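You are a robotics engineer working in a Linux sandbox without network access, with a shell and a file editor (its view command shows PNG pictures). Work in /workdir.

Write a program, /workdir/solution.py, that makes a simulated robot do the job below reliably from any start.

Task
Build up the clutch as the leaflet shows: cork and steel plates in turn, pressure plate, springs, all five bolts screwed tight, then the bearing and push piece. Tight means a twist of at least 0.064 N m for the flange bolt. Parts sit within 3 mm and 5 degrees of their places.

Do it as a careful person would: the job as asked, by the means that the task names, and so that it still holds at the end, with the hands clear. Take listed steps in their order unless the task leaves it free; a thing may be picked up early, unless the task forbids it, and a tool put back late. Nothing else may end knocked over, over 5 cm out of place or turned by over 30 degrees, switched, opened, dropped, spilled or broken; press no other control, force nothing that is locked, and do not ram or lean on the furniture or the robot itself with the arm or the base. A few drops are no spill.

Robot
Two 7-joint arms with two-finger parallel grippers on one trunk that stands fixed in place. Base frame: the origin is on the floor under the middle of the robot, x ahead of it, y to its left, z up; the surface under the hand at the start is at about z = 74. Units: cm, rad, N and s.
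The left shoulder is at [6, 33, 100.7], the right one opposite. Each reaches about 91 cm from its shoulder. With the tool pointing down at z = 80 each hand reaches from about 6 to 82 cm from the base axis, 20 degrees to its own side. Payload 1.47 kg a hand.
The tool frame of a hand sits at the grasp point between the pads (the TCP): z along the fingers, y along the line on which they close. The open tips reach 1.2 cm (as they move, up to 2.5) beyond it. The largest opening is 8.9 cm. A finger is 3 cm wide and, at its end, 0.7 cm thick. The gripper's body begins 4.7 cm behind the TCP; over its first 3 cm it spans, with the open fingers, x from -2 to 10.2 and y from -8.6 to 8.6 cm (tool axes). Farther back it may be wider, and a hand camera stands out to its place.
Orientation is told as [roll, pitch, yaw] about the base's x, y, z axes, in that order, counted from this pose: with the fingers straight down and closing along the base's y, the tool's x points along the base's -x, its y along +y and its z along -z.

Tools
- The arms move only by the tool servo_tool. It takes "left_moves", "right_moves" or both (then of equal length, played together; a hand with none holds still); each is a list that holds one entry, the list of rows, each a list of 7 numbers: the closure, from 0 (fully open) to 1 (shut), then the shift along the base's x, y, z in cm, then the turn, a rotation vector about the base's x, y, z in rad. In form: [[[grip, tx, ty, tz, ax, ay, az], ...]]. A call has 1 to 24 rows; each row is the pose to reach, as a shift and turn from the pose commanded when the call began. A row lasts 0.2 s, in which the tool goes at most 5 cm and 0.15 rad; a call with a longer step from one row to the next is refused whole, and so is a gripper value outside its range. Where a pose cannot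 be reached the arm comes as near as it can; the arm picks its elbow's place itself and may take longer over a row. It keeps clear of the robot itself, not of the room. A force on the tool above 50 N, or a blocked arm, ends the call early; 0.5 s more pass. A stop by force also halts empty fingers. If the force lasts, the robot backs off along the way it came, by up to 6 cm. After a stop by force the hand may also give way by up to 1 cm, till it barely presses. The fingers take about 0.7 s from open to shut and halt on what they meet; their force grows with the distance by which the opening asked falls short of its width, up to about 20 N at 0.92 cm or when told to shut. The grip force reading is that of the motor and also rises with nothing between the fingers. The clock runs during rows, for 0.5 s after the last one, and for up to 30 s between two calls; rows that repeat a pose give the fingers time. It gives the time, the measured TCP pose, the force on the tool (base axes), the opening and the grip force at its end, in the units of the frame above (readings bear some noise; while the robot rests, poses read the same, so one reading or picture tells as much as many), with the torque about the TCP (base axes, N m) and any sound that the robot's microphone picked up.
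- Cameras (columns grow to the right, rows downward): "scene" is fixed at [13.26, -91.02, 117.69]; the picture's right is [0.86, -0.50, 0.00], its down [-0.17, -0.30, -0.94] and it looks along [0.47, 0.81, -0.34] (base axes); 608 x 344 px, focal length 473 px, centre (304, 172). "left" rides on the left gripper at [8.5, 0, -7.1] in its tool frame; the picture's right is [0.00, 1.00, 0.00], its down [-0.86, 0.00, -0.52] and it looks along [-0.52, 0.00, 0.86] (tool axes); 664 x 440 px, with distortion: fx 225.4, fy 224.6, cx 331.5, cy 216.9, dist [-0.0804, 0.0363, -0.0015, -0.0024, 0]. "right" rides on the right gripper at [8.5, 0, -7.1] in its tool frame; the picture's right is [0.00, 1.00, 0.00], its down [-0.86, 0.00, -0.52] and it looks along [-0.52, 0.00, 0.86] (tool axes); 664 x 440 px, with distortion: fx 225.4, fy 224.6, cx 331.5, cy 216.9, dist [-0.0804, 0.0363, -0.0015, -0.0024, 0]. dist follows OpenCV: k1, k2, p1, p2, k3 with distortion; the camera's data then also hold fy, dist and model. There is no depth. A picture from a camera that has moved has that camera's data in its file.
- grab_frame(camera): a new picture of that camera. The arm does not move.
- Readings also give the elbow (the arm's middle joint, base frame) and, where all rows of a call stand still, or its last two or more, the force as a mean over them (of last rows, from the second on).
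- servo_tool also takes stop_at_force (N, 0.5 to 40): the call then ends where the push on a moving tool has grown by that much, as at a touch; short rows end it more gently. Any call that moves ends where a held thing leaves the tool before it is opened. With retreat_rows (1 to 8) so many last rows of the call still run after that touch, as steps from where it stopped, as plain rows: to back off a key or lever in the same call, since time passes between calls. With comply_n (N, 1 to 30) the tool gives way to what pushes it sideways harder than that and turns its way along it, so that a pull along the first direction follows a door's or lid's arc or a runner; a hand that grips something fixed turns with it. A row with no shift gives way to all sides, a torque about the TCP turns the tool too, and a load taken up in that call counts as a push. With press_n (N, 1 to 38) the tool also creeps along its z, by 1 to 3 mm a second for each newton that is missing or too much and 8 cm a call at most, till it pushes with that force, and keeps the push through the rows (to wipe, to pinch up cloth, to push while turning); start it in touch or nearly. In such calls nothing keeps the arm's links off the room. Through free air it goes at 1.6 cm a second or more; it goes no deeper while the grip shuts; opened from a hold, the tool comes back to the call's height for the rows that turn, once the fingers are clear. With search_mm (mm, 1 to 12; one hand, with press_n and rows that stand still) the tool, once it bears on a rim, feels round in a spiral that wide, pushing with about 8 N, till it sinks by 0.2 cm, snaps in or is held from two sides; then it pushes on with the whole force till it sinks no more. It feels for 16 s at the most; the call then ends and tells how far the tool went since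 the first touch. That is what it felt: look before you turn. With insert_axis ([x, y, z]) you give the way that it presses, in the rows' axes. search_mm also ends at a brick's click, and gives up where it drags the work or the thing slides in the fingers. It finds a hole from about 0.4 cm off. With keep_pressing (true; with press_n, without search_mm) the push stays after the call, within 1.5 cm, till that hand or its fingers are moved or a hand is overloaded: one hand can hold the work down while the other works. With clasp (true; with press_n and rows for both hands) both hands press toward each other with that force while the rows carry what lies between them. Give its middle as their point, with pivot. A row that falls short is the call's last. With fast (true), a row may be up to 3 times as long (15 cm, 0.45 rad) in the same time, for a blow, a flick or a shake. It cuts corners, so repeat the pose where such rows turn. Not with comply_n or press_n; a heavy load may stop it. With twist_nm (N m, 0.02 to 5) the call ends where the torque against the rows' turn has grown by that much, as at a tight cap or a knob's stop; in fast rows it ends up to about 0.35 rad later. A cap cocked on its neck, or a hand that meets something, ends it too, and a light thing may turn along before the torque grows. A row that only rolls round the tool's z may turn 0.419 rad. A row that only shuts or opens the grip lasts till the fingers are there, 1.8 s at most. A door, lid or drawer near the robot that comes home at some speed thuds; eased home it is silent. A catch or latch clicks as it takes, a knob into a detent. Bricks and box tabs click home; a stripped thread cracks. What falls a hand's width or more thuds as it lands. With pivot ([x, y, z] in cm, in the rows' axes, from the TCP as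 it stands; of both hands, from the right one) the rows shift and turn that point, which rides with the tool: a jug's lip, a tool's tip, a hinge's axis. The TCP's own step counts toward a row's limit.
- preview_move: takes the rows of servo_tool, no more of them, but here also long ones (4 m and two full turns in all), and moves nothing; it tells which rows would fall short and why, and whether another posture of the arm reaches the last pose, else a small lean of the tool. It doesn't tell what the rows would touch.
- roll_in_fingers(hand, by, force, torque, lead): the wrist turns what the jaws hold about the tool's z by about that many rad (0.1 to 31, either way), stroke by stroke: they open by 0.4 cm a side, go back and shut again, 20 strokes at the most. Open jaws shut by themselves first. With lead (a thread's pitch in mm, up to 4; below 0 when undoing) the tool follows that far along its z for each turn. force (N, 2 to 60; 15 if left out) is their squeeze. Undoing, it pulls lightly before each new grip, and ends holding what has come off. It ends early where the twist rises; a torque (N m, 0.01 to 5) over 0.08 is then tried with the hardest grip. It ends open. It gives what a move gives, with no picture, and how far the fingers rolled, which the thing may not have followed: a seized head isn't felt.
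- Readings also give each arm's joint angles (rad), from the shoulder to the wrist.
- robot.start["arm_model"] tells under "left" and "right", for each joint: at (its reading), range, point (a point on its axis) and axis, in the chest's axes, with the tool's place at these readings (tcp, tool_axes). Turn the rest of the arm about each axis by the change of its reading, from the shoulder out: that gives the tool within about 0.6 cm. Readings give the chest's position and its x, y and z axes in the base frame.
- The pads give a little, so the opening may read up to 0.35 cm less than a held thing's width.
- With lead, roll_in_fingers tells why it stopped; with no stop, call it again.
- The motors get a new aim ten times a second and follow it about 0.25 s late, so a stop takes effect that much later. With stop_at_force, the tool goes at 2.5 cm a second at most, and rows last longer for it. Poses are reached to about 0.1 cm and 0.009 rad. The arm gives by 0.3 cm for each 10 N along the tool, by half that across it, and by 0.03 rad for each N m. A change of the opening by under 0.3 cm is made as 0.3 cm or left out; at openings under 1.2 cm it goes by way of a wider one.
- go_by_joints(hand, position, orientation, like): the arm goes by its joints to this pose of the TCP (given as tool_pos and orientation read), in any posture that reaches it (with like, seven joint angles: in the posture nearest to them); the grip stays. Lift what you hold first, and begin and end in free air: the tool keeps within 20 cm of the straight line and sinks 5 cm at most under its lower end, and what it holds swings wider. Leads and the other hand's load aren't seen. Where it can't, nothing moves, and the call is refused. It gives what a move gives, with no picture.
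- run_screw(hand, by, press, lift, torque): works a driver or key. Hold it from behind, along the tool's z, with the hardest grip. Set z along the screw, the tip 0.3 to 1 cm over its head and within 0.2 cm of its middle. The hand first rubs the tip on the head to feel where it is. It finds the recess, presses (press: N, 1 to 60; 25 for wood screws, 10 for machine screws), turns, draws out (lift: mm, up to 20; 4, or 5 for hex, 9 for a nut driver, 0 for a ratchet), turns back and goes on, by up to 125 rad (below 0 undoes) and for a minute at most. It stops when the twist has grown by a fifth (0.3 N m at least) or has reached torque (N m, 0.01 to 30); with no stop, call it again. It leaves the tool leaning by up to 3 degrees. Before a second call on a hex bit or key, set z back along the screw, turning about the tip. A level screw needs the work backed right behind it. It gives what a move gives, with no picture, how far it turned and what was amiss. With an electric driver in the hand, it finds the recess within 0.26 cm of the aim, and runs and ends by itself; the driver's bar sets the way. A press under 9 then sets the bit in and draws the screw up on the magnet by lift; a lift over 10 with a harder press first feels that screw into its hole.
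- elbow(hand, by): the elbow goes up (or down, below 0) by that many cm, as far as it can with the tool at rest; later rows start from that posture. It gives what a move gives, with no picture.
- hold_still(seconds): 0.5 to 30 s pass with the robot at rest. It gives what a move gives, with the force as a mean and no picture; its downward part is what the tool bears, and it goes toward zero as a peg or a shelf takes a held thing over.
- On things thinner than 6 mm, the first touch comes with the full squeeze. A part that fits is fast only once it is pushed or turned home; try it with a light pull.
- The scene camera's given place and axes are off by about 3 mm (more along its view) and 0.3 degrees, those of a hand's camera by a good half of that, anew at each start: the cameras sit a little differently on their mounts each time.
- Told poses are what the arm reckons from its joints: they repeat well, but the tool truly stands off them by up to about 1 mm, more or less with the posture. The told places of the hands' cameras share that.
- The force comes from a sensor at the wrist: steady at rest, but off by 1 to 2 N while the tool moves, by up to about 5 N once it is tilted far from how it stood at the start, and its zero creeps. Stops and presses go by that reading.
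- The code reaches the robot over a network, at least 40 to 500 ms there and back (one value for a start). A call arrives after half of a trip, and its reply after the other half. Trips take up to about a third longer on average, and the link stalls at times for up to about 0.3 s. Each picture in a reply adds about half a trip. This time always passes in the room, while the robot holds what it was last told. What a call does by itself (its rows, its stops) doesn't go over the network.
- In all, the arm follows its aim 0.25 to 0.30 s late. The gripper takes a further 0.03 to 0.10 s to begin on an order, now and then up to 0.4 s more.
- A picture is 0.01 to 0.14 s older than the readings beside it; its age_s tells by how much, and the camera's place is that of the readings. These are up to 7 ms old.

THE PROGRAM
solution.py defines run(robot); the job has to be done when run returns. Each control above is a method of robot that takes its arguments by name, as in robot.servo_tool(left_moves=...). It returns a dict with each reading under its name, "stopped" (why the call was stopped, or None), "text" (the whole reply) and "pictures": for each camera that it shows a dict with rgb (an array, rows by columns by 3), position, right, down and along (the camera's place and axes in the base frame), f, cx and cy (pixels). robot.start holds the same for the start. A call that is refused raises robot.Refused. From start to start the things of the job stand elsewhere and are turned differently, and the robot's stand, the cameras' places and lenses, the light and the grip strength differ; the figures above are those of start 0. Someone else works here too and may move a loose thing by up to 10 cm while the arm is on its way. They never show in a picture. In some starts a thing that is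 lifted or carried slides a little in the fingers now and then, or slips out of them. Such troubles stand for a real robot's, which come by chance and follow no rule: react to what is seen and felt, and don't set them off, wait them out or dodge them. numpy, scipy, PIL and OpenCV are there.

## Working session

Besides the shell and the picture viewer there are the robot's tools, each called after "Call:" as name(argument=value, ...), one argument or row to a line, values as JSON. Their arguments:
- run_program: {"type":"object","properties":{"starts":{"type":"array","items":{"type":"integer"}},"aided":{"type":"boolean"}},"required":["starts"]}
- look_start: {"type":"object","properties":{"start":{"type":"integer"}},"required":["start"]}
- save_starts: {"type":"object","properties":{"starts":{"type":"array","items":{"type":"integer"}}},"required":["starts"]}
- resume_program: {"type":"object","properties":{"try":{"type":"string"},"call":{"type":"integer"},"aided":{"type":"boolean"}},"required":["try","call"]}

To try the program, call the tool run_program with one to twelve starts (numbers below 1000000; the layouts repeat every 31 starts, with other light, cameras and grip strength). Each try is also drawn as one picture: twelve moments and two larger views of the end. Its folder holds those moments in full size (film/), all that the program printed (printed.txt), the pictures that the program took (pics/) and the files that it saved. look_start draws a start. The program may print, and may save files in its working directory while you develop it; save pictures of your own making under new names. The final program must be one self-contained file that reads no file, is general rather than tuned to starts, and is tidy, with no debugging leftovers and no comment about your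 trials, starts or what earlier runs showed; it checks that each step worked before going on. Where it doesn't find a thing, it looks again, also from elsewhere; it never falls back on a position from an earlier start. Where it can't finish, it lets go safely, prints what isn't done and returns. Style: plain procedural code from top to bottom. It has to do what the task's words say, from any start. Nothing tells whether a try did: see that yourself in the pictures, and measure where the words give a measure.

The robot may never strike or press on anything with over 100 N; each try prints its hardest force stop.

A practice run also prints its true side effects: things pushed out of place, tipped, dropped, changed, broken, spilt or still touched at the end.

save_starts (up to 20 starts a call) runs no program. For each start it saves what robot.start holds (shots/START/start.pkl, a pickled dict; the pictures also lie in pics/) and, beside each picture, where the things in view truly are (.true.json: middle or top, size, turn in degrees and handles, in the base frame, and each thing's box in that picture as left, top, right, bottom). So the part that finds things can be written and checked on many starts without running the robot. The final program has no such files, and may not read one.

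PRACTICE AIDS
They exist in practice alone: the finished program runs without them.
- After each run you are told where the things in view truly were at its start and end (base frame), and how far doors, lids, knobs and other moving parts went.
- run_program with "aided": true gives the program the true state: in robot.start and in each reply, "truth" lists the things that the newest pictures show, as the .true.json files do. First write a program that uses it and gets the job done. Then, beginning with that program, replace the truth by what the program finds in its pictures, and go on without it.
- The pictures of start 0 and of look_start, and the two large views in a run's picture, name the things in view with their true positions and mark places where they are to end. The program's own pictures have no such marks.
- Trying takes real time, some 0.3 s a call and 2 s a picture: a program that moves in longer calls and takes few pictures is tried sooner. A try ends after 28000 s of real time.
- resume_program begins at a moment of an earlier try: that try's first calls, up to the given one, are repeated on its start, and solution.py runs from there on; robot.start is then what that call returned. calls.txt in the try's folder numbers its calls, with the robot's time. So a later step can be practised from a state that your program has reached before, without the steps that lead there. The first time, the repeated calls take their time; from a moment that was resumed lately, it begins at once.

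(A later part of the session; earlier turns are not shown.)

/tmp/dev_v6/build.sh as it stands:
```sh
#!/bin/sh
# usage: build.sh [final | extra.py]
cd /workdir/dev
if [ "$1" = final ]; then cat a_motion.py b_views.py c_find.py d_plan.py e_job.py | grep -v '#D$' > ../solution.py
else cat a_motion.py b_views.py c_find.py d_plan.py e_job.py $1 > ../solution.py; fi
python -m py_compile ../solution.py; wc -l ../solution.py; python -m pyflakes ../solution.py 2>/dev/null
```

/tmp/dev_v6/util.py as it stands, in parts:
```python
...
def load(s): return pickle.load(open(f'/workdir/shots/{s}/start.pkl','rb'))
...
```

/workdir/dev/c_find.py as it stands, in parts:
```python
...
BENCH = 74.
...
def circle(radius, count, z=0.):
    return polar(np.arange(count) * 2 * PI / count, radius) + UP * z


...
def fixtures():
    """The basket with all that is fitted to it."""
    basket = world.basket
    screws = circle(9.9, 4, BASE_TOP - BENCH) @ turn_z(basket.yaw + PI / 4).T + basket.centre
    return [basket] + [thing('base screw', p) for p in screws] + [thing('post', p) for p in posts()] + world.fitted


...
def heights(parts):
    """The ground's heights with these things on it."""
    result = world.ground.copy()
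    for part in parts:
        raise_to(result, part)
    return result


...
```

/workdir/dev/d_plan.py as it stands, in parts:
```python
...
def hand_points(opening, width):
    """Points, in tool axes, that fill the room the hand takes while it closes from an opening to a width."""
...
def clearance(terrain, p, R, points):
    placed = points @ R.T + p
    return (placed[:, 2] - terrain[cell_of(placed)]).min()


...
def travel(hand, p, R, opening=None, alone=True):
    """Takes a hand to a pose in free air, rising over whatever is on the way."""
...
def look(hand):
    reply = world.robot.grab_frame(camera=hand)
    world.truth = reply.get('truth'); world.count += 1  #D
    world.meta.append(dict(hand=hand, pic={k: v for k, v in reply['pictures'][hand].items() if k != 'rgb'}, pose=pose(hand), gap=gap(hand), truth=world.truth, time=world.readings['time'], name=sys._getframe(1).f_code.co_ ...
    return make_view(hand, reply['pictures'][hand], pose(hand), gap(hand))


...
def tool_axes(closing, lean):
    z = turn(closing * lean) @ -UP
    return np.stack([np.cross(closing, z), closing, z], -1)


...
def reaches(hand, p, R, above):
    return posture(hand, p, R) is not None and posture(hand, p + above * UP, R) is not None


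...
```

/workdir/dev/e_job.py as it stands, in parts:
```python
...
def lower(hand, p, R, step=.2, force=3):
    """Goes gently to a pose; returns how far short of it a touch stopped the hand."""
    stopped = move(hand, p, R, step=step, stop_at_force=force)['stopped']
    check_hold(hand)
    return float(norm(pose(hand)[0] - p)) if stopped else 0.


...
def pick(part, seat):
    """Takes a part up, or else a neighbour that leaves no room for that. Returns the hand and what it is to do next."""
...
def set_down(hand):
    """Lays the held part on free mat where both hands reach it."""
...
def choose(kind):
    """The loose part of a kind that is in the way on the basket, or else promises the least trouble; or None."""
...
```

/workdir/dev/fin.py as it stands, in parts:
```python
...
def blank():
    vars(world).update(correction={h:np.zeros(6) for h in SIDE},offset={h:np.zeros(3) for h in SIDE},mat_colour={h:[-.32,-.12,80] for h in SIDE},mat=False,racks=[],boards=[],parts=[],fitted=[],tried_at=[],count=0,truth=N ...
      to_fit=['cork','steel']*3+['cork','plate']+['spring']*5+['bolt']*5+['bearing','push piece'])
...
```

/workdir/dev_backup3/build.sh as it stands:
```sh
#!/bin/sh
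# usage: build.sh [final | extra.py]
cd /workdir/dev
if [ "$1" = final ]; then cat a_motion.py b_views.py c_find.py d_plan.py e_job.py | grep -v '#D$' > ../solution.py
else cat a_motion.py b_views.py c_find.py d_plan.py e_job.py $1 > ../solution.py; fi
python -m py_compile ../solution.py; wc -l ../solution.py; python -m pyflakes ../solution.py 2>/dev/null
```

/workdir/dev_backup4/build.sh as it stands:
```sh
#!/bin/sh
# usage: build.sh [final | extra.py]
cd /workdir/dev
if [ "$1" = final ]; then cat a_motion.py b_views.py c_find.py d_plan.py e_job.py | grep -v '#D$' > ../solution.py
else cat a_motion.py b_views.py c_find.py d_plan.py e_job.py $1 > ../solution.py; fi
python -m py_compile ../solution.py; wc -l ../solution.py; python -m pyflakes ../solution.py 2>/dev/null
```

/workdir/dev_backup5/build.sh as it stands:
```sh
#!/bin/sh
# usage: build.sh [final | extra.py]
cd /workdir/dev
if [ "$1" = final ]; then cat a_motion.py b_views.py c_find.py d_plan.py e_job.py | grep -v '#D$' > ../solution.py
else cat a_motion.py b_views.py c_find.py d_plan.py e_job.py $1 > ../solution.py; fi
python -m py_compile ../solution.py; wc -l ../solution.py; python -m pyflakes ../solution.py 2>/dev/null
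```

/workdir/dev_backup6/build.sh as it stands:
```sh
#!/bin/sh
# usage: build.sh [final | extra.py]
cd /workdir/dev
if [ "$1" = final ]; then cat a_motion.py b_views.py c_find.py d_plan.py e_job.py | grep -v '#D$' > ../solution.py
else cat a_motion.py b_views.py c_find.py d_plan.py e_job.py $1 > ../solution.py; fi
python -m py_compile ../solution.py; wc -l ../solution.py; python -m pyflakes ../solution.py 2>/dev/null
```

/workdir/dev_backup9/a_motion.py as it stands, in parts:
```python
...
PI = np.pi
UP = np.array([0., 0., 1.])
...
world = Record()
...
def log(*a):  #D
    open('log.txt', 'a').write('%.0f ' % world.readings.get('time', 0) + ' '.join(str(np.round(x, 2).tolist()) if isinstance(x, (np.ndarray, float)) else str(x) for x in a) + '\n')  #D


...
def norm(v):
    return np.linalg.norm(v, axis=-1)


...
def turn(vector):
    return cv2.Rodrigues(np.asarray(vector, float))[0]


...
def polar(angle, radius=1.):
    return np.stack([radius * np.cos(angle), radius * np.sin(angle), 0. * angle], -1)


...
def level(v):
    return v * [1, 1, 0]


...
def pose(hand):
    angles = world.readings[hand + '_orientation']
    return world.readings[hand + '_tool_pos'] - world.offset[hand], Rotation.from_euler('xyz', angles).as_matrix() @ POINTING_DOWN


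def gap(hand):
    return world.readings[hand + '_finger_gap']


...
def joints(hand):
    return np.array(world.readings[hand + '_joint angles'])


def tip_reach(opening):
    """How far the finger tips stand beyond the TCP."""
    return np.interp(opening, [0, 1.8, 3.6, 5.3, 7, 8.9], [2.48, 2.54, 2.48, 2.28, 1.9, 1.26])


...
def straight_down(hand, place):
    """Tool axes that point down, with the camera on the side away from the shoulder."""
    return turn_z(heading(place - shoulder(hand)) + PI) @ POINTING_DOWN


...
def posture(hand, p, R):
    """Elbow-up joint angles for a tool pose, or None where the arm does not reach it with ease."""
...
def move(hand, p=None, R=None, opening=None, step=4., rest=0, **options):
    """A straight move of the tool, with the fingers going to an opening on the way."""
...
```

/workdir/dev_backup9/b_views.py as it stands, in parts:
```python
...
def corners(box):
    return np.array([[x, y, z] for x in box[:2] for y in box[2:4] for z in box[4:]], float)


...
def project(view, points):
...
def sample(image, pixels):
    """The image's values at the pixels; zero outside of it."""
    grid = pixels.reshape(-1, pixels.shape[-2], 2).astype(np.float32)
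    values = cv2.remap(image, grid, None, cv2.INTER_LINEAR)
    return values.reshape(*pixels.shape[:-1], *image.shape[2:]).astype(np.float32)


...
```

```bash
cd /workdir/runs; f(){ echo "#### $1"; awk -v a=$2 -v b=$3 '$1+0>=a && $1+0<=b' 033_start$1/log.txt | grep -E "$4" | sed -e 's/pic [0-9]*//' | cut -c1-165; }; P="DROP|fallen|TRY|SETBACK|shut| grip|set down|measured|seat|fell short|hover"; f 112 95 247 "$P" | head -22; f 118 480 1000 "$P" | head -34; f 120 100 620 "$P" | head -48
```

```text
#### 112
112  hover cork [45.55, 6.56, 75.6] tilt 0 yaw 1 fit 0.91  TRUTH [0.05, 0.04, -0.1] yaw -88 tilt 0
112  grip left fit lean 0.00 cost 0.0 open 3.1 rise 0.00 [45.75, 12.01, 77.63]
117  shut short 0.0 gap 1.99 of 1.8 [0.0, -0.02, -0.03] [-0.4, 0.1, 0.2]
118 SETBACK a place is out of reach
126  set down cork [35.01, -1.2, 74.16] [0.0, -0.0, 1.0]
210 TRY cork [44.95, 22.48, 75.72] 0
213  hover cork [44.98, 22.52, 75.52] tilt 0 yaw -16 fit 0.85  TRUTH [0.02, 0.08, -0.02] yaw -62 tilt 0
213  grip right fit lean 0.00 cost 0.0 open 3.1 rise 0.00 [45.17, 17.07, 77.58]
218  shut short 0.0 gap 1.44 of 1.8 [0.01, -0.03, -0.07] [-0.2, -0.2, -0.3]
220   measured cork [45.07, 22.13, 78.99] tilt 0 yaw -18 fit 0.81  TRUTH [0.03, 0.07, 0.11] yaw -64 tilt 0
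223   measured cork [56.55, -15.09, 84.34] tilt 0 yaw -45 fit 0.82  TRUTH [0.05, 0.09, 0.06] yaw -90 tilt 0
223  seat right [54.27, -19.66, 83.25] entry 82.81 lean 0.01 q7 0.6
234  hover steel [52.28, -34.71, 75.45] tilt 0 yaw 13 fit 0.83  TRUTH [0.12, 0.01, 0.05] yaw -77 tilt 0
234  grip right fit lean 0.00 cost 0.0 open 2.9 rise 0.00 [52.46, -39.81, 77.54]
240  shut short 0.0 gap 1.6 of 1.6 [0.01, 0.01, 0.0] [0.2, -0.1, 0.3]
247 DROP steel [-5.56, 1.04, 0.0] TRUTH ['[-6.1, 0.2, 79.3] t45']
247 SETBACK test drop
#### 118
485   measured cork [56.71, -0.22, 84.22] tilt 0 yaw -90 fit 0.83  TRUTH [-0.01, 0.02, -0.02] yaw 134 tilt 0
485  seat right [60.57, 3.59, 83.25] entry 82.95 lean 0.02 q7 1.5
499  hover steel [73.3, -36.45, 75.45] tilt 0 yaw -9 fit 0.84  TRUTH [-0.0, 0.05, 0.05] yaw -39 tilt 0
499  grip right fit lean 0.00 cost 0.0 open 2.9 rise 0.00 [72.77, -41.53, 77.58]
503  shut short 0.0 gap 1.6 of 1.6 [0.02, -0.0, -0.02] [0.5, -0.2, 0.2]
511 DROP steel [-6.1, 1.89, 0.0] TRUTH []
511 SETBACK test drop
555  fallen steel [41.47, 0.92, 74.13] tilt 0 yaw 11 fit 0.98  TRUTH [0.03, 0.08, -0.03] yaw -18 tilt 0
555 TRY steel [41.47, 0.92, 74.13] 0
594  hover steel [41.37, 0.84, 74.11] tilt 0 yaw 11 fit 0.81  TRUTH [0.13, 0.16, -0.01] yaw -18 tilt 0
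596  hover steel [41.37, 0.9, 74.12] tilt 0 yaw 11 fit 0.80  TRUTH [0.13, 0.1, -0.02] yaw -18 tilt 0
599  hover steel [41.34, 0.87, 74.11] tilt 0 yaw 11 fit 0.88  TRUTH [0.16, 0.13, -0.01] yaw -18 tilt 0
601  grip right fit lean 0.00 cost 2.3 open 2.9 rise 0.38 [44.76, 4.66, 76.58]
607  shut short -0.12 gap 0.0 of 1.6 [-0.02, 0.02, -0.03] [-1.7, -1.8, 6.5]
609 SETBACK the grip on the steel failed
654  fallen steel [41.19, 0.89, 74.17] tilt 0 yaw 9 fit 0.93  TRUTH [0.01, 0.11, -0.07] yaw -20 tilt 0
654 TRY steel [54.57, -20.6, 75.59] 0
701  hover spring [50.38, -24.11, 77.27] tilt 0 yaw 0 fit 0.89  TRUTH [0.02, 0.11, -0.07] yaw -89 tilt 0
701  grip right fit lean 0.00 cost 0.0 open 2.8 rise 0.00 [50.38, -24.11, 80.5]
710  shut short 0.0 gap 1.57 of 1.5 [0.05, -0.01, -0.03] [0.7, 0.1, 0.1]
719  set down spring [41.24, 0.72, 75.6] [0.0, -0.0, 1.0]
719 TRY steel [54.57, -20.6, 75.59] 0
722  hover steel [54.57, -20.57, 75.45] tilt 0 yaw 3 fit 0.83  TRUTH [0.03, 0.07, 0.05] yaw -87 tilt 0
722  grip right fit lean 0.00 cost 0.0 open 2.9 rise 0.00 [54.04, -25.64, 77.57]
727  shut short 0.0 gap 1.6 of 1.6 [-0.06, -0.06, -0.05] [0.7, 0.4, -0.4]
729   measured steel [54.04, -20.78, 79.0] tilt 0 yaw 7 fit 0.83  TRUTH [0.06, 0.08, 0.0] yaw -82 tilt 0
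732   measured steel [56.4, -0.17, 84.17] tilt 0 yaw 59 fit 0.85  TRUTH [0.1, 0.07, 0.03] yaw -30 tilt 0
732  seat right [60.38, -3.03, 83.25] entry 82.87 lean 0.01 q7 -0.2
742 TRY cork [71.55, 34.88, 75.51] 0
751  hover cork [71.49, 34.94, 75.44] tilt 0 yaw -12 fit 0.84  TRUTH [0.01, 0.06, 0.06] yaw -12 tilt 0
751  grip left fit lean 0.00 cost 0.0 open 3.1 rise 0.00 [71.68, 29.49, 77.52]
756  shut short 0.0 gap 1.95 of 1.8 [-0.06, 0.0, -0.03] [0.6, -0.1, 0.2]
758   measured cork [71.43, 34.9, 78.93] tilt 0 yaw -12 fit 0.82  TRUTH [0.07, -0.0, 0.17] yaw -12 tilt 0
#### 120
105 DROP cork [3.97, 6.13, 0.0] TRUTH ['[5.8, 8.1, 78.0] t38']
105 SETBACK test drop
150  fallen cork [67.26, 23.13, 77.97] tilt 38 yaw -9 fit 0.93  TRUTH [0.04, -0.03, 0.03] yaw -149 tilt 38
150 TRY cork [67.26, 23.13, 77.97] 0
179  hover cork [67.28, 23.1, 77.91] tilt 37 yaw -9 fit 0.91  TRUTH [0.02, -0.0, 0.09] yaw -149 tilt 38
179  grip left fit lean 0.66 cost 0.0 open 3.1 rise 0.00 [63.66, 27.33, 79.63]
188  shut short 0.0 gap 1.44 of 1.8 [-0.01, -0.02, 0.04] [0.8, -0.2, 0.3]
190   measured cork [67.16, 23.34, 81.46] tilt 38 yaw -12 fit 0.78  TRUTH [0.04, 0.06, 0.04] yaw -152 tilt 38
193   measured cork [61.42, 14.99, 84.19] tilt 0 yaw -45 fit 0.83  TRUTH [-0.02, 0.01, 0.01] yaw 180 tilt 0
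193  seat left [59.56, 19.69, 83.28] entry 82.97 lean 0.02 q7 -2.5
213  hover steel [60.39, -4.08, 75.43] tilt 0 yaw 11 fit 0.86  TRUTH [0.11, 0.08, 0.07] yaw -79 tilt 0
213  grip right fit lean 0.00 cost 0.0 open 2.9 rise 0.00 [60.57, -9.18, 77.51]
217  shut short 0.0 gap 1.6 of 1.6 [-0.02, -0.02, -0.02] [0.3, 0.7, 0.0]
219 SETBACK a place is out of reach
228  set down steel [41.98, 0.01, 74.13] [-0.01, -0.0, 1.0]
273  fallen steel [41.58, -0.4, 74.2] tilt 0 yaw -1 fit 0.95  TRUTH [0.02, 0.0, -0.1] yaw -62 tilt 0
273 TRY steel [41.58, -0.4, 74.2] 0
304  hover steel [41.49, -0.47, 74.06] tilt 0 yaw -1 fit 0.83  TRUTH [0.11, 0.07, 0.04] yaw -62 tilt 0
304  grip right fit lean 0.00 cost 2.6 open 2.9 rise 0.43 [45.82, 2.24, 76.58]
310  shut short -0.01 gap 0.0 of 1.6 [-0.02, 0.02, 0.07] [0.5, 0.7, 3.6]
313 SETBACK the grip on the steel failed
360  fallen steel [40.69, -0.91, 74.12] tilt 0 yaw -1 fit 0.90  TRUTH [0.01, 0.01, -0.02] yaw -62 tilt 0
360 TRY steel [60.57, -20.06, 75.5] 0
394  hover steel [60.39, -20.05, 75.43] tilt 0 yaw 3 fit 0.84  TRUTH [0.11, 0.05, 0.07] yaw -57 tilt 0
394  grip right fit lean 0.00 cost 0.0 open 2.9 rise 0.00 [60.57, -25.15, 77.53]
401  shut short 0.0 gap 1.55 of 1.6 [-0.04, 0.02, 0.09] [0.7, 0.2, 0.3]
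402   measured steel [60.49, -20.12, 78.9] tilt 0 yaw 3 fit 0.87  TRUTH [0.01, 0.02, -0.0] yaw -57 tilt 0
406   measured steel [61.44, 14.92, 84.06] tilt 0 yaw -89 fit 0.82  TRUTH [0.06, -0.02, 0.04] yaw -150 tilt 0
406  seat right [56.45, 15.24, 83.24] entry 82.96 lean 0.01 q7 2.3
428  hover cork [53.95, 53.46, 75.46] tilt 0 yaw -4 fit 0.89  TRUTH [0.15, 0.04, 0.04] yaw -50 tilt 0
428  grip left fit lean 0.00 cost 0.0 open 3.1 rise 0.00 [55.27, 48.17, 77.52]
432  shut short 0.0 gap 1.44 of 1.8 [0.02, 0.05, -0.03] [0.1, -0.3, 0.1]
440 DROP cork [-4.64, 0.26, 0.0] TRUTH []
440 SETBACK test drop
494  fallen steel [40.73, -0.94, 74.19] tilt 0 yaw -1 fit 0.90  TRUTH [-0.03, 0.04, -0.09] yaw -62 tilt 0
494 TRY cork [76.46, 33.9, 75.54] 0
523  hover cork [76.41, 33.93, 75.45] tilt 0 yaw 7 fit 0.85  TRUTH [0.09, 0.07, 0.05] yaw -38 tilt 0
523  grip left fit lean 0.00 cost 0.0 open 3.1 rise 0.00 [76.22, 39.38, 77.5]
528  shut short 0.0 gap 2.0 of 1.8 [-0.02, -0.0, 0.0] [-0.1, -0.3, 0.2]
529   measured cork [76.23, 33.86, 78.96] tilt 0 yaw 4 fit 0.82  TRUTH [0.07, 0.04, 0.04] yaw -41 tilt 1
532   measured cork [61.52, 14.91, 84.21] tilt 0 yaw -44 fit 0.89  TRUTH [0.08, -0.01, 0.09] yaw -90 tilt 0
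532  seat left [65.61, 18.62, 83.22] entry 82.91 lean 0.00 q7 -0.7
552    fell short right [82.99, -25.81, 80.0] [80.79, -26.74, 100.83] [0.17, 1.07, -0.34, 0.38, 0.24, 1.44, 0.01]
559  hover steel [83.81, -20.86, 75.49] tilt 0 yaw -2 fit 0.90  TRUTH [-0.01, 0.06, 0.01] yaw -33 tilt 0
559  grip right fit lean 0.28 cost 1.3 open 2.9 rise 0.00 [82.58, -25.86, 77.48]
566  shut short 0.85 gap 2.76 of 1.6 [-0.13, -0.04, 0.84] [0.8, 0.8, 0.2]
569 SETBACK the grip on the steel failed
```

```bash
cd /workdir/runs; for s in 113 115 117 118 119 120 121 122 123; do echo "#### $s"; grep -h -E "DROP|fallen|not to be seen|set down" 033_start$s/log.txt | sed -e 's/pic [0-9]*//' | cut -c1-110 | uniq | head -14; done | grep -v "^$" | awk '{ $1=$1; print }' | head -110
```

```text
#### 113
114 DROP cork [5.26, -1.04, 0.0] TRUTH ['[6.6, -0.4, 79.5] t43']
184 SETBACK the cork that fell is not to be seen
231 fallen cork [63.06, -15.48, 79.52] tilt 43 yaw 17 fit 0.77 TRUTH [0.04, 0.08, -0.02] yaw -32 tilt 43
312 DROP steel [5.51, 3.71, 0.0] TRUTH ['[6.9, 3.3, 78.5] t50']
358 fallen steel [63.38, -11.7, 78.53] tilt 50 yaw 9 fit 0.86 TRUTH [0.02, 0.0, -0.03] yaw 82 tilt 50
516 SETBACK the steel that fell is not to be seen
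559 fallen steel [63.39, -11.74, 78.5] tilt 49 yaw 9 fit 0.84 TRUTH [0.01, 0.04, 0.0] yaw 82 tilt 50
671 fallen steel [63.38, -11.71, 78.54] tilt 50 yaw -20 fit 0.74 TRUTH [0.02, 0.01, -0.04] yaw 81 tilt 50
732 set down push piece [38.4, -10.44, 75.42] [0.69, -0.11, -0.71]
787 fallen steel [63.43, -11.76, 78.47] tilt 49 yaw 9 fit 0.85 TRUTH [-0.03, 0.06, 0.03] yaw 81 tilt 50
#### 115
114 DROP cork [-2.51, 4.9, 0.0] TRUTH ['[-0.7, 9.2, 78.2] t40']
165 fallen cork [55.88, 9.06, 78.17] tilt 39 yaw -4 fit 0.70 TRUTH [-0.08, 0.04, 0.03] yaw -2 tilt 40
237 DROP steel [-0.29, -4.58, 0.0] TRUTH ['[-0.1, -7.4, 78.1] t43']
319 SETBACK the steel that fell is not to be seen
393 SETBACK the steel that fell is not to be seen
474 SETBACK the steel that fell is not to be seen
598 DROP cork [-3.43, 3.34, 0.0] TRUTH ['[-3.8, 3.8, 79.5] t45']
648 fallen cork [52.69, 3.67, 79.49] tilt 46 yaw 4 fit 0.69 TRUTH [0.01, 0.03, 0.01] yaw -38 tilt 45
722 set down cork [40.47, -1.96, 74.22] [0.0, 0.01, 1.0]
803 SETBACK the cork that fell is not to be seen
879 SETBACK the cork that fell is not to be seen
927 fallen cork [40.54, -2.1, 74.4] tilt 1 yaw 10 fit 0.85 TRUTH [-0.04, 0.0, -0.3] yaw -124 tilt 0
1090 set down cork [39.28, 13.46, 74.2] [0.01, -0.0, 1.0]
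#### 117
128 DROP cork [-1.93, 5.43, 0.0] TRUTH ['[-1.5, 8.2, 78.2] t41']
193 fallen cork [55.21, 3.15, 78.15] tilt 40 yaw -1 fit 0.88 TRUTH [-0.11, 0.05, 0.05] yaw 39 tilt 41
287 DROP steel [-0.04, -6.14, 0.0] TRUTH ['[-3.9, -7.9, 78.0] t42']
346 fallen steel [52.88, -12.97, 77.95] tilt 42 yaw -16 fit 0.90 TRUTH [-0.18, 0.07, 0.05] yaw 162 tilt 42
437 DROP cork [3.35, -2.55, 0.0] TRUTH ['[3.9, -12.3, 75.8] t15']
522 SETBACK the cork that fell is not to be seen
649 DROP steel [4.96, -1.21, 0.0] TRUTH ['[14.0, -0.7, 76.4] t171']
882 DROP plate [-4.95, -0.17, 0.0] TRUTH ['[-9.8, 5.4, 78.3] t39']
944 fallen plate [46.92, 0.41, 78.3] tilt 38 yaw -18 fit 0.92 TRUTH [-0.12, -0.01, -0.0] yaw 39 tilt 39
#### 118
107 DROP cork [-3.03, -6.15, 0.0] TRUTH ['[-4.1, -8.9, 78.4] t33']
152 fallen cork [52.42, -9.08, 78.4] tilt 33 yaw 6 fit 0.81 TRUTH [-0.02, 0.08, 0.0] yaw -78 tilt 33
223 DROP steel [1.68, 6.42, 0.0] TRUTH ['[1.0, 9.3, 78.0] t42']
279 fallen steel [57.51, 9.13, 78.01] tilt 42 yaw -3 fit 0.93 TRUTH [-0.01, 0.07, -0.01] yaw -27 tilt 42
357 DROP cork [-4.1, -0.59, 0.0] TRUTH ['[-7.5, -4.0, 78.3] t40']
404 fallen cork [48.96, -4.23, 78.29] tilt 40 yaw -14 fit 0.84 TRUTH [0.04, 0.13, 0.01] yaw -147 tilt 40
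464 set down bolt [38.79, 0.79, 74.97] [0.95, 0.05, -0.31]
511 DROP steel [-6.1, 1.89, 0.0] TRUTH []
555 fallen steel [41.47, 0.92, 74.13] tilt 0 yaw 11 fit 0.98 TRUTH [0.03, 0.08, -0.03] yaw -18 tilt 0
654 fallen steel [41.19, 0.89, 74.17] tilt 0 yaw 9 fit 0.93 TRUTH [0.01, 0.11, -0.07] yaw -20 tilt 0
719 set down spring [41.24, 0.72, 75.6] [0.0, -0.0, 1.0]
803 set down bolt [41.98, -10.48, 74.97] [0.95, -0.03, -0.31]
867 fallen steel [41.88, 0.62, 74.11] tilt 0 yaw 8 fit 0.95 TRUTH [0.02, 0.08, -0.01] yaw -22 tilt 0
956 fallen steel [41.7, 0.78, 74.15] tilt 0 yaw 9 fit 0.95 TRUTH [0.0, 0.02, -0.05] yaw -20 tilt 0
#### 119
119 DROP cork [-4.95, -1.38, 0.0] TRUTH ['[-8.0, -1.4, 78.3] t40']
167 fallen cork [48.33, -11.2, 78.3] tilt 40 yaw -21 fit 0.77 TRUTH [0.07, -0.1, 0.0] yaw -67 tilt 40
296 fallen steel [52.71, -18.8, 78.59] tilt 30 yaw 6 fit 0.83 TRUTH [0.09, -0.1, -0.09] yaw -23 tilt 29
378 DROP cork [3.82, 6.29, 0.0] TRUTH ['[3.8, 8.6, 77.9] t37']
427 fallen cork [60.09, -1.12, 78.05] tilt 37 yaw 2 fit 0.75 TRUTH [0.11, -0.18, -0.15] yaw -2 tilt 37
507 DROP steel [1.5, 4.96, 0.0] TRUTH ['[6.6, 11.1, 75.6] t16']
584 SETBACK the steel that fell is not to be seen
774 set down spring [40.52, 0.77, 75.6] [-0.0, 0.0, 1.0]
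817 DROP plate [-4.93, -2.95, 0.0] TRUTH []
#### 120
105 DROP cork [3.97, 6.13, 0.0] TRUTH ['[5.8, 8.1, 78.0] t38']
150 fallen cork [67.26, 23.13, 77.97] tilt 38 yaw -9 fit 0.93 TRUTH [0.04, -0.03, 0.03] yaw -149 tilt 38
228 set down steel [41.98, 0.01, 74.13] [-0.01, -0.0, 1.0]
273 fallen steel [41.58, -0.4, 74.2] tilt 0 yaw -1 fit 0.95 TRUTH [0.02, 0.0, -0.1] yaw -62 tilt 0
360 fallen steel [40.69, -0.91, 74.12] tilt 0 yaw -1 fit 0.90 TRUTH [0.01, 0.01, -0.02] yaw -62 tilt 0
440 DROP cork [-4.64, 0.26, 0.0] TRUTH []
494 fallen steel [40.73, -0.94, 74.19] tilt 0 yaw -1 fit 0.90 TRUTH [-0.03, 0.04, -0.09] yaw -62 tilt 0
618 fallen steel [40.73, -0.93, 74.2] tilt 0 yaw -1 fit 0.94 TRUTH [-0.03, 0.03, -0.1] yaw -62 tilt 0
770 fallen steel [40.72, -1.13, 74.2] tilt 0 yaw 0 fit 0.93 TRUTH [-0.02, 0.03, -0.1] yaw -61 tilt 0
855 fallen steel [40.81, -0.22, 74.14] tilt 0 yaw 0 fit 0.95 TRUTH [-0.01, 0.02, -0.04] yaw -61 tilt 0
1014 fallen steel [39.56, 0.23, 74.22] tilt 0 yaw -1 fit 0.96 TRUTH [0.04, -0.03, -0.12] yaw -62 tilt 0
#### 121
107 DROP cork [-4.41, 2.88, 0.0] TRUTH ['[-12.5, 5.9, 75.1] t9']
222 DROP steel [5.2, -5.05, 0.0] TRUTH ['[6.4, -5.1, 78.3] t37']
298 SETBACK the steel that fell is not to be seen
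375 SETBACK the steel that fell is not to be seen
452 SETBACK the steel that fell is not to be seen
606 DROP cork [-3.92, 3.02, 0.0] TRUTH ['[-12.7, 5.9, 75.1] t9', '[-7.2, 4.9, 78.3] t38']
649 fallen cork [54.28, -10.31, 78.26] tilt 38 yaw -21 fit 0.86 TRUTH [0.02, 0.11, 0.04] yaw -74 tilt 38
649 fallen steel [61.98, -16.01, 81.02] tilt 7 yaw -1 fit 0.85 TRUTH [0.02, 0.11, -0.02] yaw 28 tilt 7
795 fallen cork [61.67, -15.1, 81.06] tilt 8 yaw 1 fit 0.87 TRUTH [0.03, 0.1, 0.04] yaw 46 tilt 8
885 fallen cork [61.64, -15.11, 81.11] tilt 7 yaw 1 fit 0.79 TRUTH [0.06, 0.11, -0.01] yaw 46 tilt 8
980 fallen cork [61.64, -15.1, 81.13] tilt 7 yaw 1 fit 0.80 TRUTH [0.06, 0.1, -0.03] yaw 46 tilt 8
1072 fallen cork [61.37, -15.91, 81.19] tilt 7 yaw -1 fit 0.80 TRUTH [0.03, 0.11, 0.01] yaw 44 tilt 7
#### 122
112 set down cork [40.51, -0.1, 74.57] [0.06, 0.01, 1.0]
239 DROP steel [1.4, -5.09, 0.0] TRUTH ['[0.7, -7.0, 78.5] t49']
285 fallen cork [40.3, -0.05, 74.2] tilt 0 yaw 15 fit 0.97 TRUTH [-0.0, 0.05, -0.1] yaw -29 tilt 0
320 SETBACK the steel that fell is not to be seen
367 fallen steel [62.1, -22.01, 78.47] tilt 49 yaw -10 fit 0.84 TRUTH [0.0, 0.01, 0.03] yaw -29 tilt 49
453 DROP cork [-3.78, -2.72, 0.0] TRUTH ['[-8.1, -1.4, 78.3] t41']
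504 fallen cork [53.24, -16.42, 78.34] tilt 41 yaw 14 fit 0.89 TRUTH [0.06, 0.02, -0.04] yaw -167 tilt 41
534 SETBACK the cork that fell is not to be seen
579 fallen cork [53.26, -16.41, 78.32] tilt 41 yaw 14 fit 0.89 TRUTH [0.04, 0.01, -0.02] yaw -167 tilt 41
608 SETBACK the cork that fell is not to be seen
652 fallen cork [40.29, 0.0, 74.22] tilt 0 yaw 15 fit 0.90 TRUTH [0.01, -0.0, -0.12] yaw -29 tilt 0
685 SETBACK the cork that fell is not to be seen
733 fallen cork [53.24, -16.43, 78.31] tilt 41 yaw 14 fit 0.84 TRUTH [0.06, 0.03, -0.01] yaw -167 tilt 41
811 DROP steel [-2.75, -3.82, 0.0] TRUTH ['[-2.5, -7.4, 78.4] t47']
#### 123
110 DROP cork [-2.58, 3.23, 0.0] TRUTH ['[-2.5, 6.4, 78.8] t49']
160 fallen cork [58.85, 1.56, 78.85] tilt 49 yaw -2 fit 0.83 TRUTH [0.05, -0.06, -0.05] yaw -103 tilt 49
247 set down spring [41.24, -0.03, 75.3] [0.91, 0.2, -0.36]
302 DROP steel [-3.65, 2.52, 0.0] TRUTH ['[-5.1, 3.0, 79.4] t50']
352 fallen steel [56.16, -1.8, 79.39] tilt 49 yaw 0 fit 0.85 TRUTH [0.14, -0.1, 0.01] yaw 11 tilt 50
463 DROP cork [-6.02, -0.61, 0.0] TRUTH ['[-7.1, -0.5, 78.5] t45']
511 fallen cork [54.11, -5.24, 78.22] tilt 45 yaw -12 fit 0.74 TRUTH [0.19, -0.16, 0.28] yaw -21 tilt 45
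588 DROP steel [-1.08, 6.18, 0.0] TRUTH []
790 DROP plate [-0.81, 4.1, 0.0] TRUTH ['[-0.8, 7.4, 79.5] t55']
```

```bash
cd /workdir/runs; for f in */log.txt; do awk -v f=${f%/*} '/ hover /{k=$3; z=$6} / grip /{r=$12; line=$0} / shut /{ if ((k=="steel"||k=="cork") && r+0>0.15) {print f, k, z, "rise", r, $0} }' $f; done | cut -c1-150 | head -50; cd ../dev; sed -n '/^def tip_reach/,/^def /p;/^def closure_for/,/^def /p;/^def follow/,/^def /p' a_motion.py
```

```text
022_start13 cork 75.54] rise 0.37 115  shut short -0.08 gap 2.0 of 1.8 [0.08, 0.07, -0.12] [-1.1, -0.6, 4.7]
022_start13 steel 75.48] rise 0.38 277  shut short -0.06 gap 0.0 of 1.6 [0.01, -0.02, -0.72] [-0.7, -0.1, 0.6]
022_start13 steel 75.46] rise 0.42 408  shut short -0.05 gap 0.0 of 1.6 [0.08, 0.02, 0.01] [-0.7, 0.6, 4.1]
022_start13 steel 75.45] rise 0.44 492  shut short -0.08 gap 0.0 of 1.6 [0.04, -0.05, 0.05] [-0.4, 1.1, 4.4]
022_start13 steel 75.54] rise 0.34 560  shut short -0.07 gap 0.0 of 1.6 [0.09, 0.02, -0.42] [-1.5, 0.7, 3.1]
022_start15 cork 75.53] rise 0.41 100  shut short -0.08 gap 1.92 of 1.8 [0.11, 0.0, -0.14] [1.1, 0.1, 4.0]
022_start15 cork 75.53] rise 0.36 339  shut short -0.4 gap 1.98 of 1.8 [0.02, -0.04, -0.41] [-0.7, 0.4, 5.2]
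022_start19 cork 75.46] rise 0.42 370  shut short -0.4 gap 2.0 of 1.8 [0.05, -0.04, -0.44] [-1.0, 0.0, 4.3]
022_start20 cork 75.5] rise 0.44 98  shut short -0.4 gap 1.45 of 1.8 [0.05, -0.01, -0.45] [-1.6, 0.8, 5.2]
022_start22 cork 75.52] rise 0.39 368  shut short -0.14 gap 2.04 of 1.8 [0.14, 0.0, -0.18] [-0.5, -0.5, 4.2]
022_start25 cork 75.59] rise 0.36 99  shut short -0.17 gap 1.95 of 1.8 [0.07, -0.0, -0.13] [-1.6, 0.4, 6.0]
022_start28 cork 75.54] rise 0.38 95  shut short -0.08 gap 2.0 of 1.8 [0.04, 0.06, -0.05] [-0.2, -0.4, 4.9]
022_start28 cork 75.5] rise 0.40 213  shut short -0.08 gap 2.0 of 1.8 [0.17, -0.04, -0.09] [-0.5, 0.5, 5.1]
022_start28 cork 75.49] rise 0.40 275  shut short -0.08 gap 2.05 of 1.8 [0.19, -0.07, -0.17] [-1.0, 0.7, 5.4]
022_start29 cork 75.52] rise 0.43 95  shut short -0.17 gap 1.87 of 1.8 [0.07, 0.02, -0.18] [0.5, -0.2, 4.3]
023_start32 cork 75.48] rise 0.44 426  shut short -0.12 gap 1.88 of 1.8 [0.09, -0.01, -0.09] [-0.4, -0.1, 4.4]
023_start36 cork 75.45] rise 0.50 147  shut short -0.4 gap 1.96 of 1.8 [0.08, -0.01, -0.46] [-1.0, 0.2, 5.6]
023_start37 cork 75.55] rise 0.37 121  shut short 0.02 gap 1.84 of 1.8 [0.08, -0.03, 0.03] [-2.1, 0.6, 6.0]
023_start37 cork 75.55] rise 0.35 286  shut short -0.03 gap 2.0 of 1.8 [0.15, -0.08, -0.07] [-0.5, 0.6, 3.7]
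023_start42 cork 75.45] rise 0.44 372  shut short -0.4 gap 2.0 of 1.8 [0.09, -0.07, -0.38] [0.0, 0.7, 4.7]
023_start43 cork 75.55] rise 0.38 123  shut short -0.1 gap 2.0 of 1.8 [0.02, 0.12, -0.14] [-1.6, -0.8, 5.9]
024_start65 cork 75.52] rise 0.38 131  shut short -0.11 gap 2.05 of 1.8 [0.01, 0.08, -0.12] [-1.2, -0.6, 4.8]
024_start67 cork 75.52] rise 0.44 88  shut short -0.4 gap 1.88 of 1.8 [0.08, 0.02, -0.47] [-1.1, -0.9, 5.6]
024_start74 cork 75.52] rise 0.37 115  shut short -0.11 gap 1.98 of 1.8 [0.09, 0.07, -0.11] [-1.0, -1.3, 4.7]
025_start69 cork 75.59] rise 0.34 157  shut short -0.11 gap 2.0 of 1.8 [0.05, -0.04, -0.07] [-0.9, 0.5, 5.0]
025_start69 cork 75.5] rise 0.35 231  shut short -0.17 gap 1.43 of 1.8 [0.08, 0.08, -0.22] [-0.2, -0.3, 4.4]
025_start69 cork 75.52] rise 0.34 344  shut short -0.18 gap 2.0 of 1.8 [0.11, -0.03, -0.19] [-0.2, -0.2, 4.7]
025_start72 cork 75.57] rise 0.32 111  shut short -0.12 gap 2.03 of 1.8 [0.06, -0.04, -0.08] [-0.7, 0.3, 6.0]
025_start75 cork 75.52] rise 0.37 166  shut short -0.4 gap 2.0 of 1.8 [0.03, 0.02, -0.46] [-1.6, 1.1, 5.4]
025_start77 cork 75.56] rise 0.37 122  shut short -0.0 gap 2.01 of 1.8 [0.05, -0.07, 0.03] [-1.2, -0.3, 5.4]
026_start78 cork 75.53] rise 0.37 117  shut short -0.14 gap 2.0 of 1.8 [0.12, 0.02, -0.09] [0.5, -0.1, 3.8]
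026_start78 cork 75.58] rise 0.33 194  shut short -0.15 gap 1.96 of 1.8 [0.08, -0.03, -0.14] [0.2, 0.7, 5.1]
026_start85 cork 75.5] rise 0.40 284  shut short -0.24 gap 1.92 of 1.8 [0.08, 0.03, -0.31] [-0.6, -0.2, 4.3]
026_start86 cork 75.6] rise 0.31 247  shut short -0.23 gap 1.45 of 1.8 [0.09, 0.0, -0.29] [-0.1, 0.7, 4.1]
033_start114 cork 75.5] rise 0.37 456  shut short -0.08 gap 1.45 of 1.8 [0.07, 0.02, -0.06] [-1.6, -0.2, 5.1]
033_start115 cork 75.6] rise 0.35 106  shut short -0.4 gap 2.01 of 1.8 [0.12, -0.04, -0.44] [-0.6, -0.1, 5.6]
033_start116 cork 75.49] rise 0.39 112  shut short -0.07 gap 2.05 of 1.8 [0.05, -0.03, -0.04] [0.2, 1.5, 4.4]
033_start116 cork 75.52] rise 0.35 358  shut short -0.06 gap 1.44 of 1.8 [0.11, -0.06, -0.1] [-0.2, 0.3, 5.1]
033_start118 cork 75.45] rise 0.42 100  shut short -0.08 gap 1.95 of 1.8 [0.12, -0.1, -0.06] [-0.5, 0.5, 5.0]
033_start118 steel 74.11] rise 0.38 607  shut short -0.12 gap 0.0 of 1.6 [-0.02, 0.02, -0.03] [-1.7, -1.8, 6.5]
033_start118 steel 74.12] rise 0.38 818  shut short -0.12 gap 0.0 of 1.6 [0.01, 0.02, -0.05] [0.0, 0.6, 3.1]
033_start118 steel 74.05] rise 0.41 912  shut short -0.15 gap 0.0 of 1.6 [0.0, 0.0, -0.05] [-1.8, -1.3, 6.8]
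033_start118 steel 74.08] rise 0.42 1002  shut short -0.14 gap 0.0 of 1.6 [-0.02, 0.08, -0.05] [-0.3, 0.4, 5.5]
033_start118 steel 74.11] rise 0.41 1087  shut short -0.12 gap 0.0 of 1.6 [-0.03, 0.01, -0.05] [-1.5, -2.1, 6.2]
033_start120 steel 74.06] rise 0.43 310  shut short -0.01 gap 0.0 of 1.6 [-0.02, 0.02, 0.07] [0.5, 0.7, 3.6]
033_start120 steel 74.03] rise 0.44 652  shut short -0.09 gap 0.0 of 1.6 [0.02, -0.03, -0.02] [-1.5, 0.6, 5.3]
033_start120 steel 74.03] rise 0.44 807  shut short -0.01 gap 0.0 of 1.6 [-0.01, -0.01, 0.06] [-0.6, -0.9, 4.5]
033_start120 steel 74.06] rise 0.42 970  shut short -0.02 gap 0.0 of 1.6 [0.05, 0.01, 0.05] [-0.5, -0.8, 5.0]
033_start120 steel 74.09] rise 0.41 1053  shut short 0.0 gap 0.0 of 1.6 [0.08, 0.04, 0.09] [0.6, 0.0, 5.6]
033_start121 cork 75.55] rise 0.33 598  shut short -0.4 gap 1.96 of 1.8 [0.04, -0.05, -0.43] [-1.3, 0.7, 4.7]
def closure_for(opening):
    return float(np.clip(1 - opening / WIDEST, 0, 1))


def joints(hand):
def tip_reach(opening):
    """How far the finger tips stand beyond the TCP."""
    return np.interp(opening, [0, 1.8, 3.6, 5.3, 7, 8.9], [2.48, 2.54, 2.48, 2.28, 1.9, 1.26])


def shoulder(hand):
def follow(hand, poses, **options):
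    """Plays a list of tool poses, one a row or more if it is far, in as few calls as the limits allow."""
    longest = 3 if options.get('fast') else 1
    while True:
        (p0, R0), rows = pose(hand), []
        p, R = p0, R0
        while poses and len(rows) < 24 and angle_between(R, R0) < 2.6:
            shift, swing = poses[0][0] - p, turn_vector(poses[0][1] @ R.T)
            count = np.ceil(max(norm(shift) / 4.8, norm(swing) / .135, 1e-6) / longest)
            p, R, poses = p + shift / count, turn(swing / count) @ R, poses[int(count == 1):]
            rows.append([world.closure[hand], *map(float, p - p0), *map(float, turn_vector(R @ R0.T))])
        reply = call('servo_tool', **{hand + '_moves': [rows]}, **options)
        if reply['stopped'] or not poses or norm(pose(hand)[0] - p) > 3 or angle_between(pose(hand)[1], R) > .3:
            return reply


def move(hand, p=None, R=None, opening=None, step=4., rest=0, **options):
```

```bash
cd /workdir/dev; export OMP_NUM_THREADS=1; cat > x_flat.py <<'E'

def attempt(kind, seat):
    rng = np.random.default_rng(int(abs(world.basket.centre[0]) * 1e4))
    part = choose('steel')
    hand, purpose = pick(part, None)
    set_down(hand)
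    spot = world.parts[-1].centre
    def where():
        look(hand)
        t = min([t for t in world.truth if 'steel' in t['name']], key=lambda t: norm(np.array(t['centre']) - spot))
        return np.array(t['centre']), t
    cases = list(product((6, 18, 34), (0, .2, .5, .8), (0, 1.15), (0, .08, -.08)))
    order = rng.permutation(len(cases))
    for n in order[:15]:
        force, lean, final, roll = cases[n]
        c, t = where()
        angle = rng.uniform(0, 2 * PI)
        for k in range(24):
            angle += 1.1
            R = tool_axes(polar(angle) * (-1) ** (k // 2), lean * (-1) ** k)
            R = turn(R[:, 0] * roll) @ R
            low = corners((-1.5, 1.5, -1.5, 1.5, 0, tip_reach(2))) @ R.T
            corner = low[low[:, 2] < low[:, 2].min() + .3].mean(0)
            p = level(c + polar(angle, 5.15)) - level(corner) + UP * (BENCH - low[:, 2].min())
            if reaches(hand, p, R, 4) and clearance(heights(fixtures() + world.parts[:-1]), p + .2 * UP, R, hand_points(2.6, 1.5)) > 0 and abs(posture(hand, p, R)[6] - joints(hand)[6]) < 2:
                break
        travel(hand, p + 3 * UP, R, 2.6)
        lower(hand, p - .5 * UP, R, .3, 2.5)
        move(hand, rest=8, press_n=force, insert_axis=[0, 0, -1]) if False else move(hand, pose(hand)[0] - UP * (force - 3) * .028, step=.3)
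        f0 = world.readings[hand + '_contact_force']
        move(hand, opening=final, rest=5)
        g0, f1 = gap(hand), world.readings[hand + '_contact_force']
        move(hand, pose(hand)[0] + 2.5 * UP, step=.5)
        g1 = gap(hand)
        c2, t = where()
        log('TRIAL F', force, 'lean', lean, 'final', final, 'roll', roll, 'f', f0[2], f1[2], 'gap', g0, g1, 'z', c2[2], 'tilt', t['tilt'], 'moved', norm(level(c2 - c)), 'OK' if c2[2] > 75 else 'no')
        if c2[2] > 75:
            lower(hand, pose(hand)[0] - 2.5 * UP, R, .4, 2.5)
        move(hand, opening=2.6, rest=2)
        move(hand, pose(hand)[0] + 3 * UP)
    for name, radius, force in (('top', 5.2, 5), ('hole', 3.2, 2)):
        c, t = where()
        R = straight_down(hand, c)
        way = R[:, 1]
        p = level(c + radius * way) + UP * (BENCH + tip_reach(0))
        travel(hand, p + 3 * UP, R, 0)
        lower(hand, p - .5 * UP, R, .3, 2.5)
        move(hand, pose(hand)[0] + 4 * way, R, step=.4, press_n=force, insert_axis=[0, 0, -1])
        move(hand, pose(hand)[0] + 3 * UP)
        log('TRIAL drag', name, where()[0] - c, 'of', 4 * way)
    world.to_fit[1:] = []
    return True
_persist = persist
def persist(step, *a, times=25):
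    return _persist(step, *a, times=min(times, 1 if step is attempt else 3))
E
./build.sh x_flat.py
cat > /tmp/t6.py <<'E'
import sys; sys.path.insert(0,'/workdir/dev')
from fin import *
import pickle
blank()
out=pickle.load(open('/tmp/into.pkl','rb'))
for run,n,t,c,yaw,v in out:
    def br(r,z,img): return np.mean(sample(img,project(v,circle(r,48,z)+level(c)))>100)
    w=cv2.add(v.share['wood'],v.share['red'])
    print(run[-3:],n,t,'wall %.2f'%br(5.3,78.8,w),'hub %.2f %.2f %.2f'%(br(3.6,80.7,w),br(2.6,80.7,w),br(1.4,80.7,w)),'rim %.2f %.2f'%(br(6.3,80.7,w),br(6.3,80.7,v.share['wood'])), 'out %.2f'%br(7,77.8,v.share['wood']))
E
nohup python /tmp/t6.py > /tmp/t6.log 2>&1 &
```

```text
2082 ../solution.py
```

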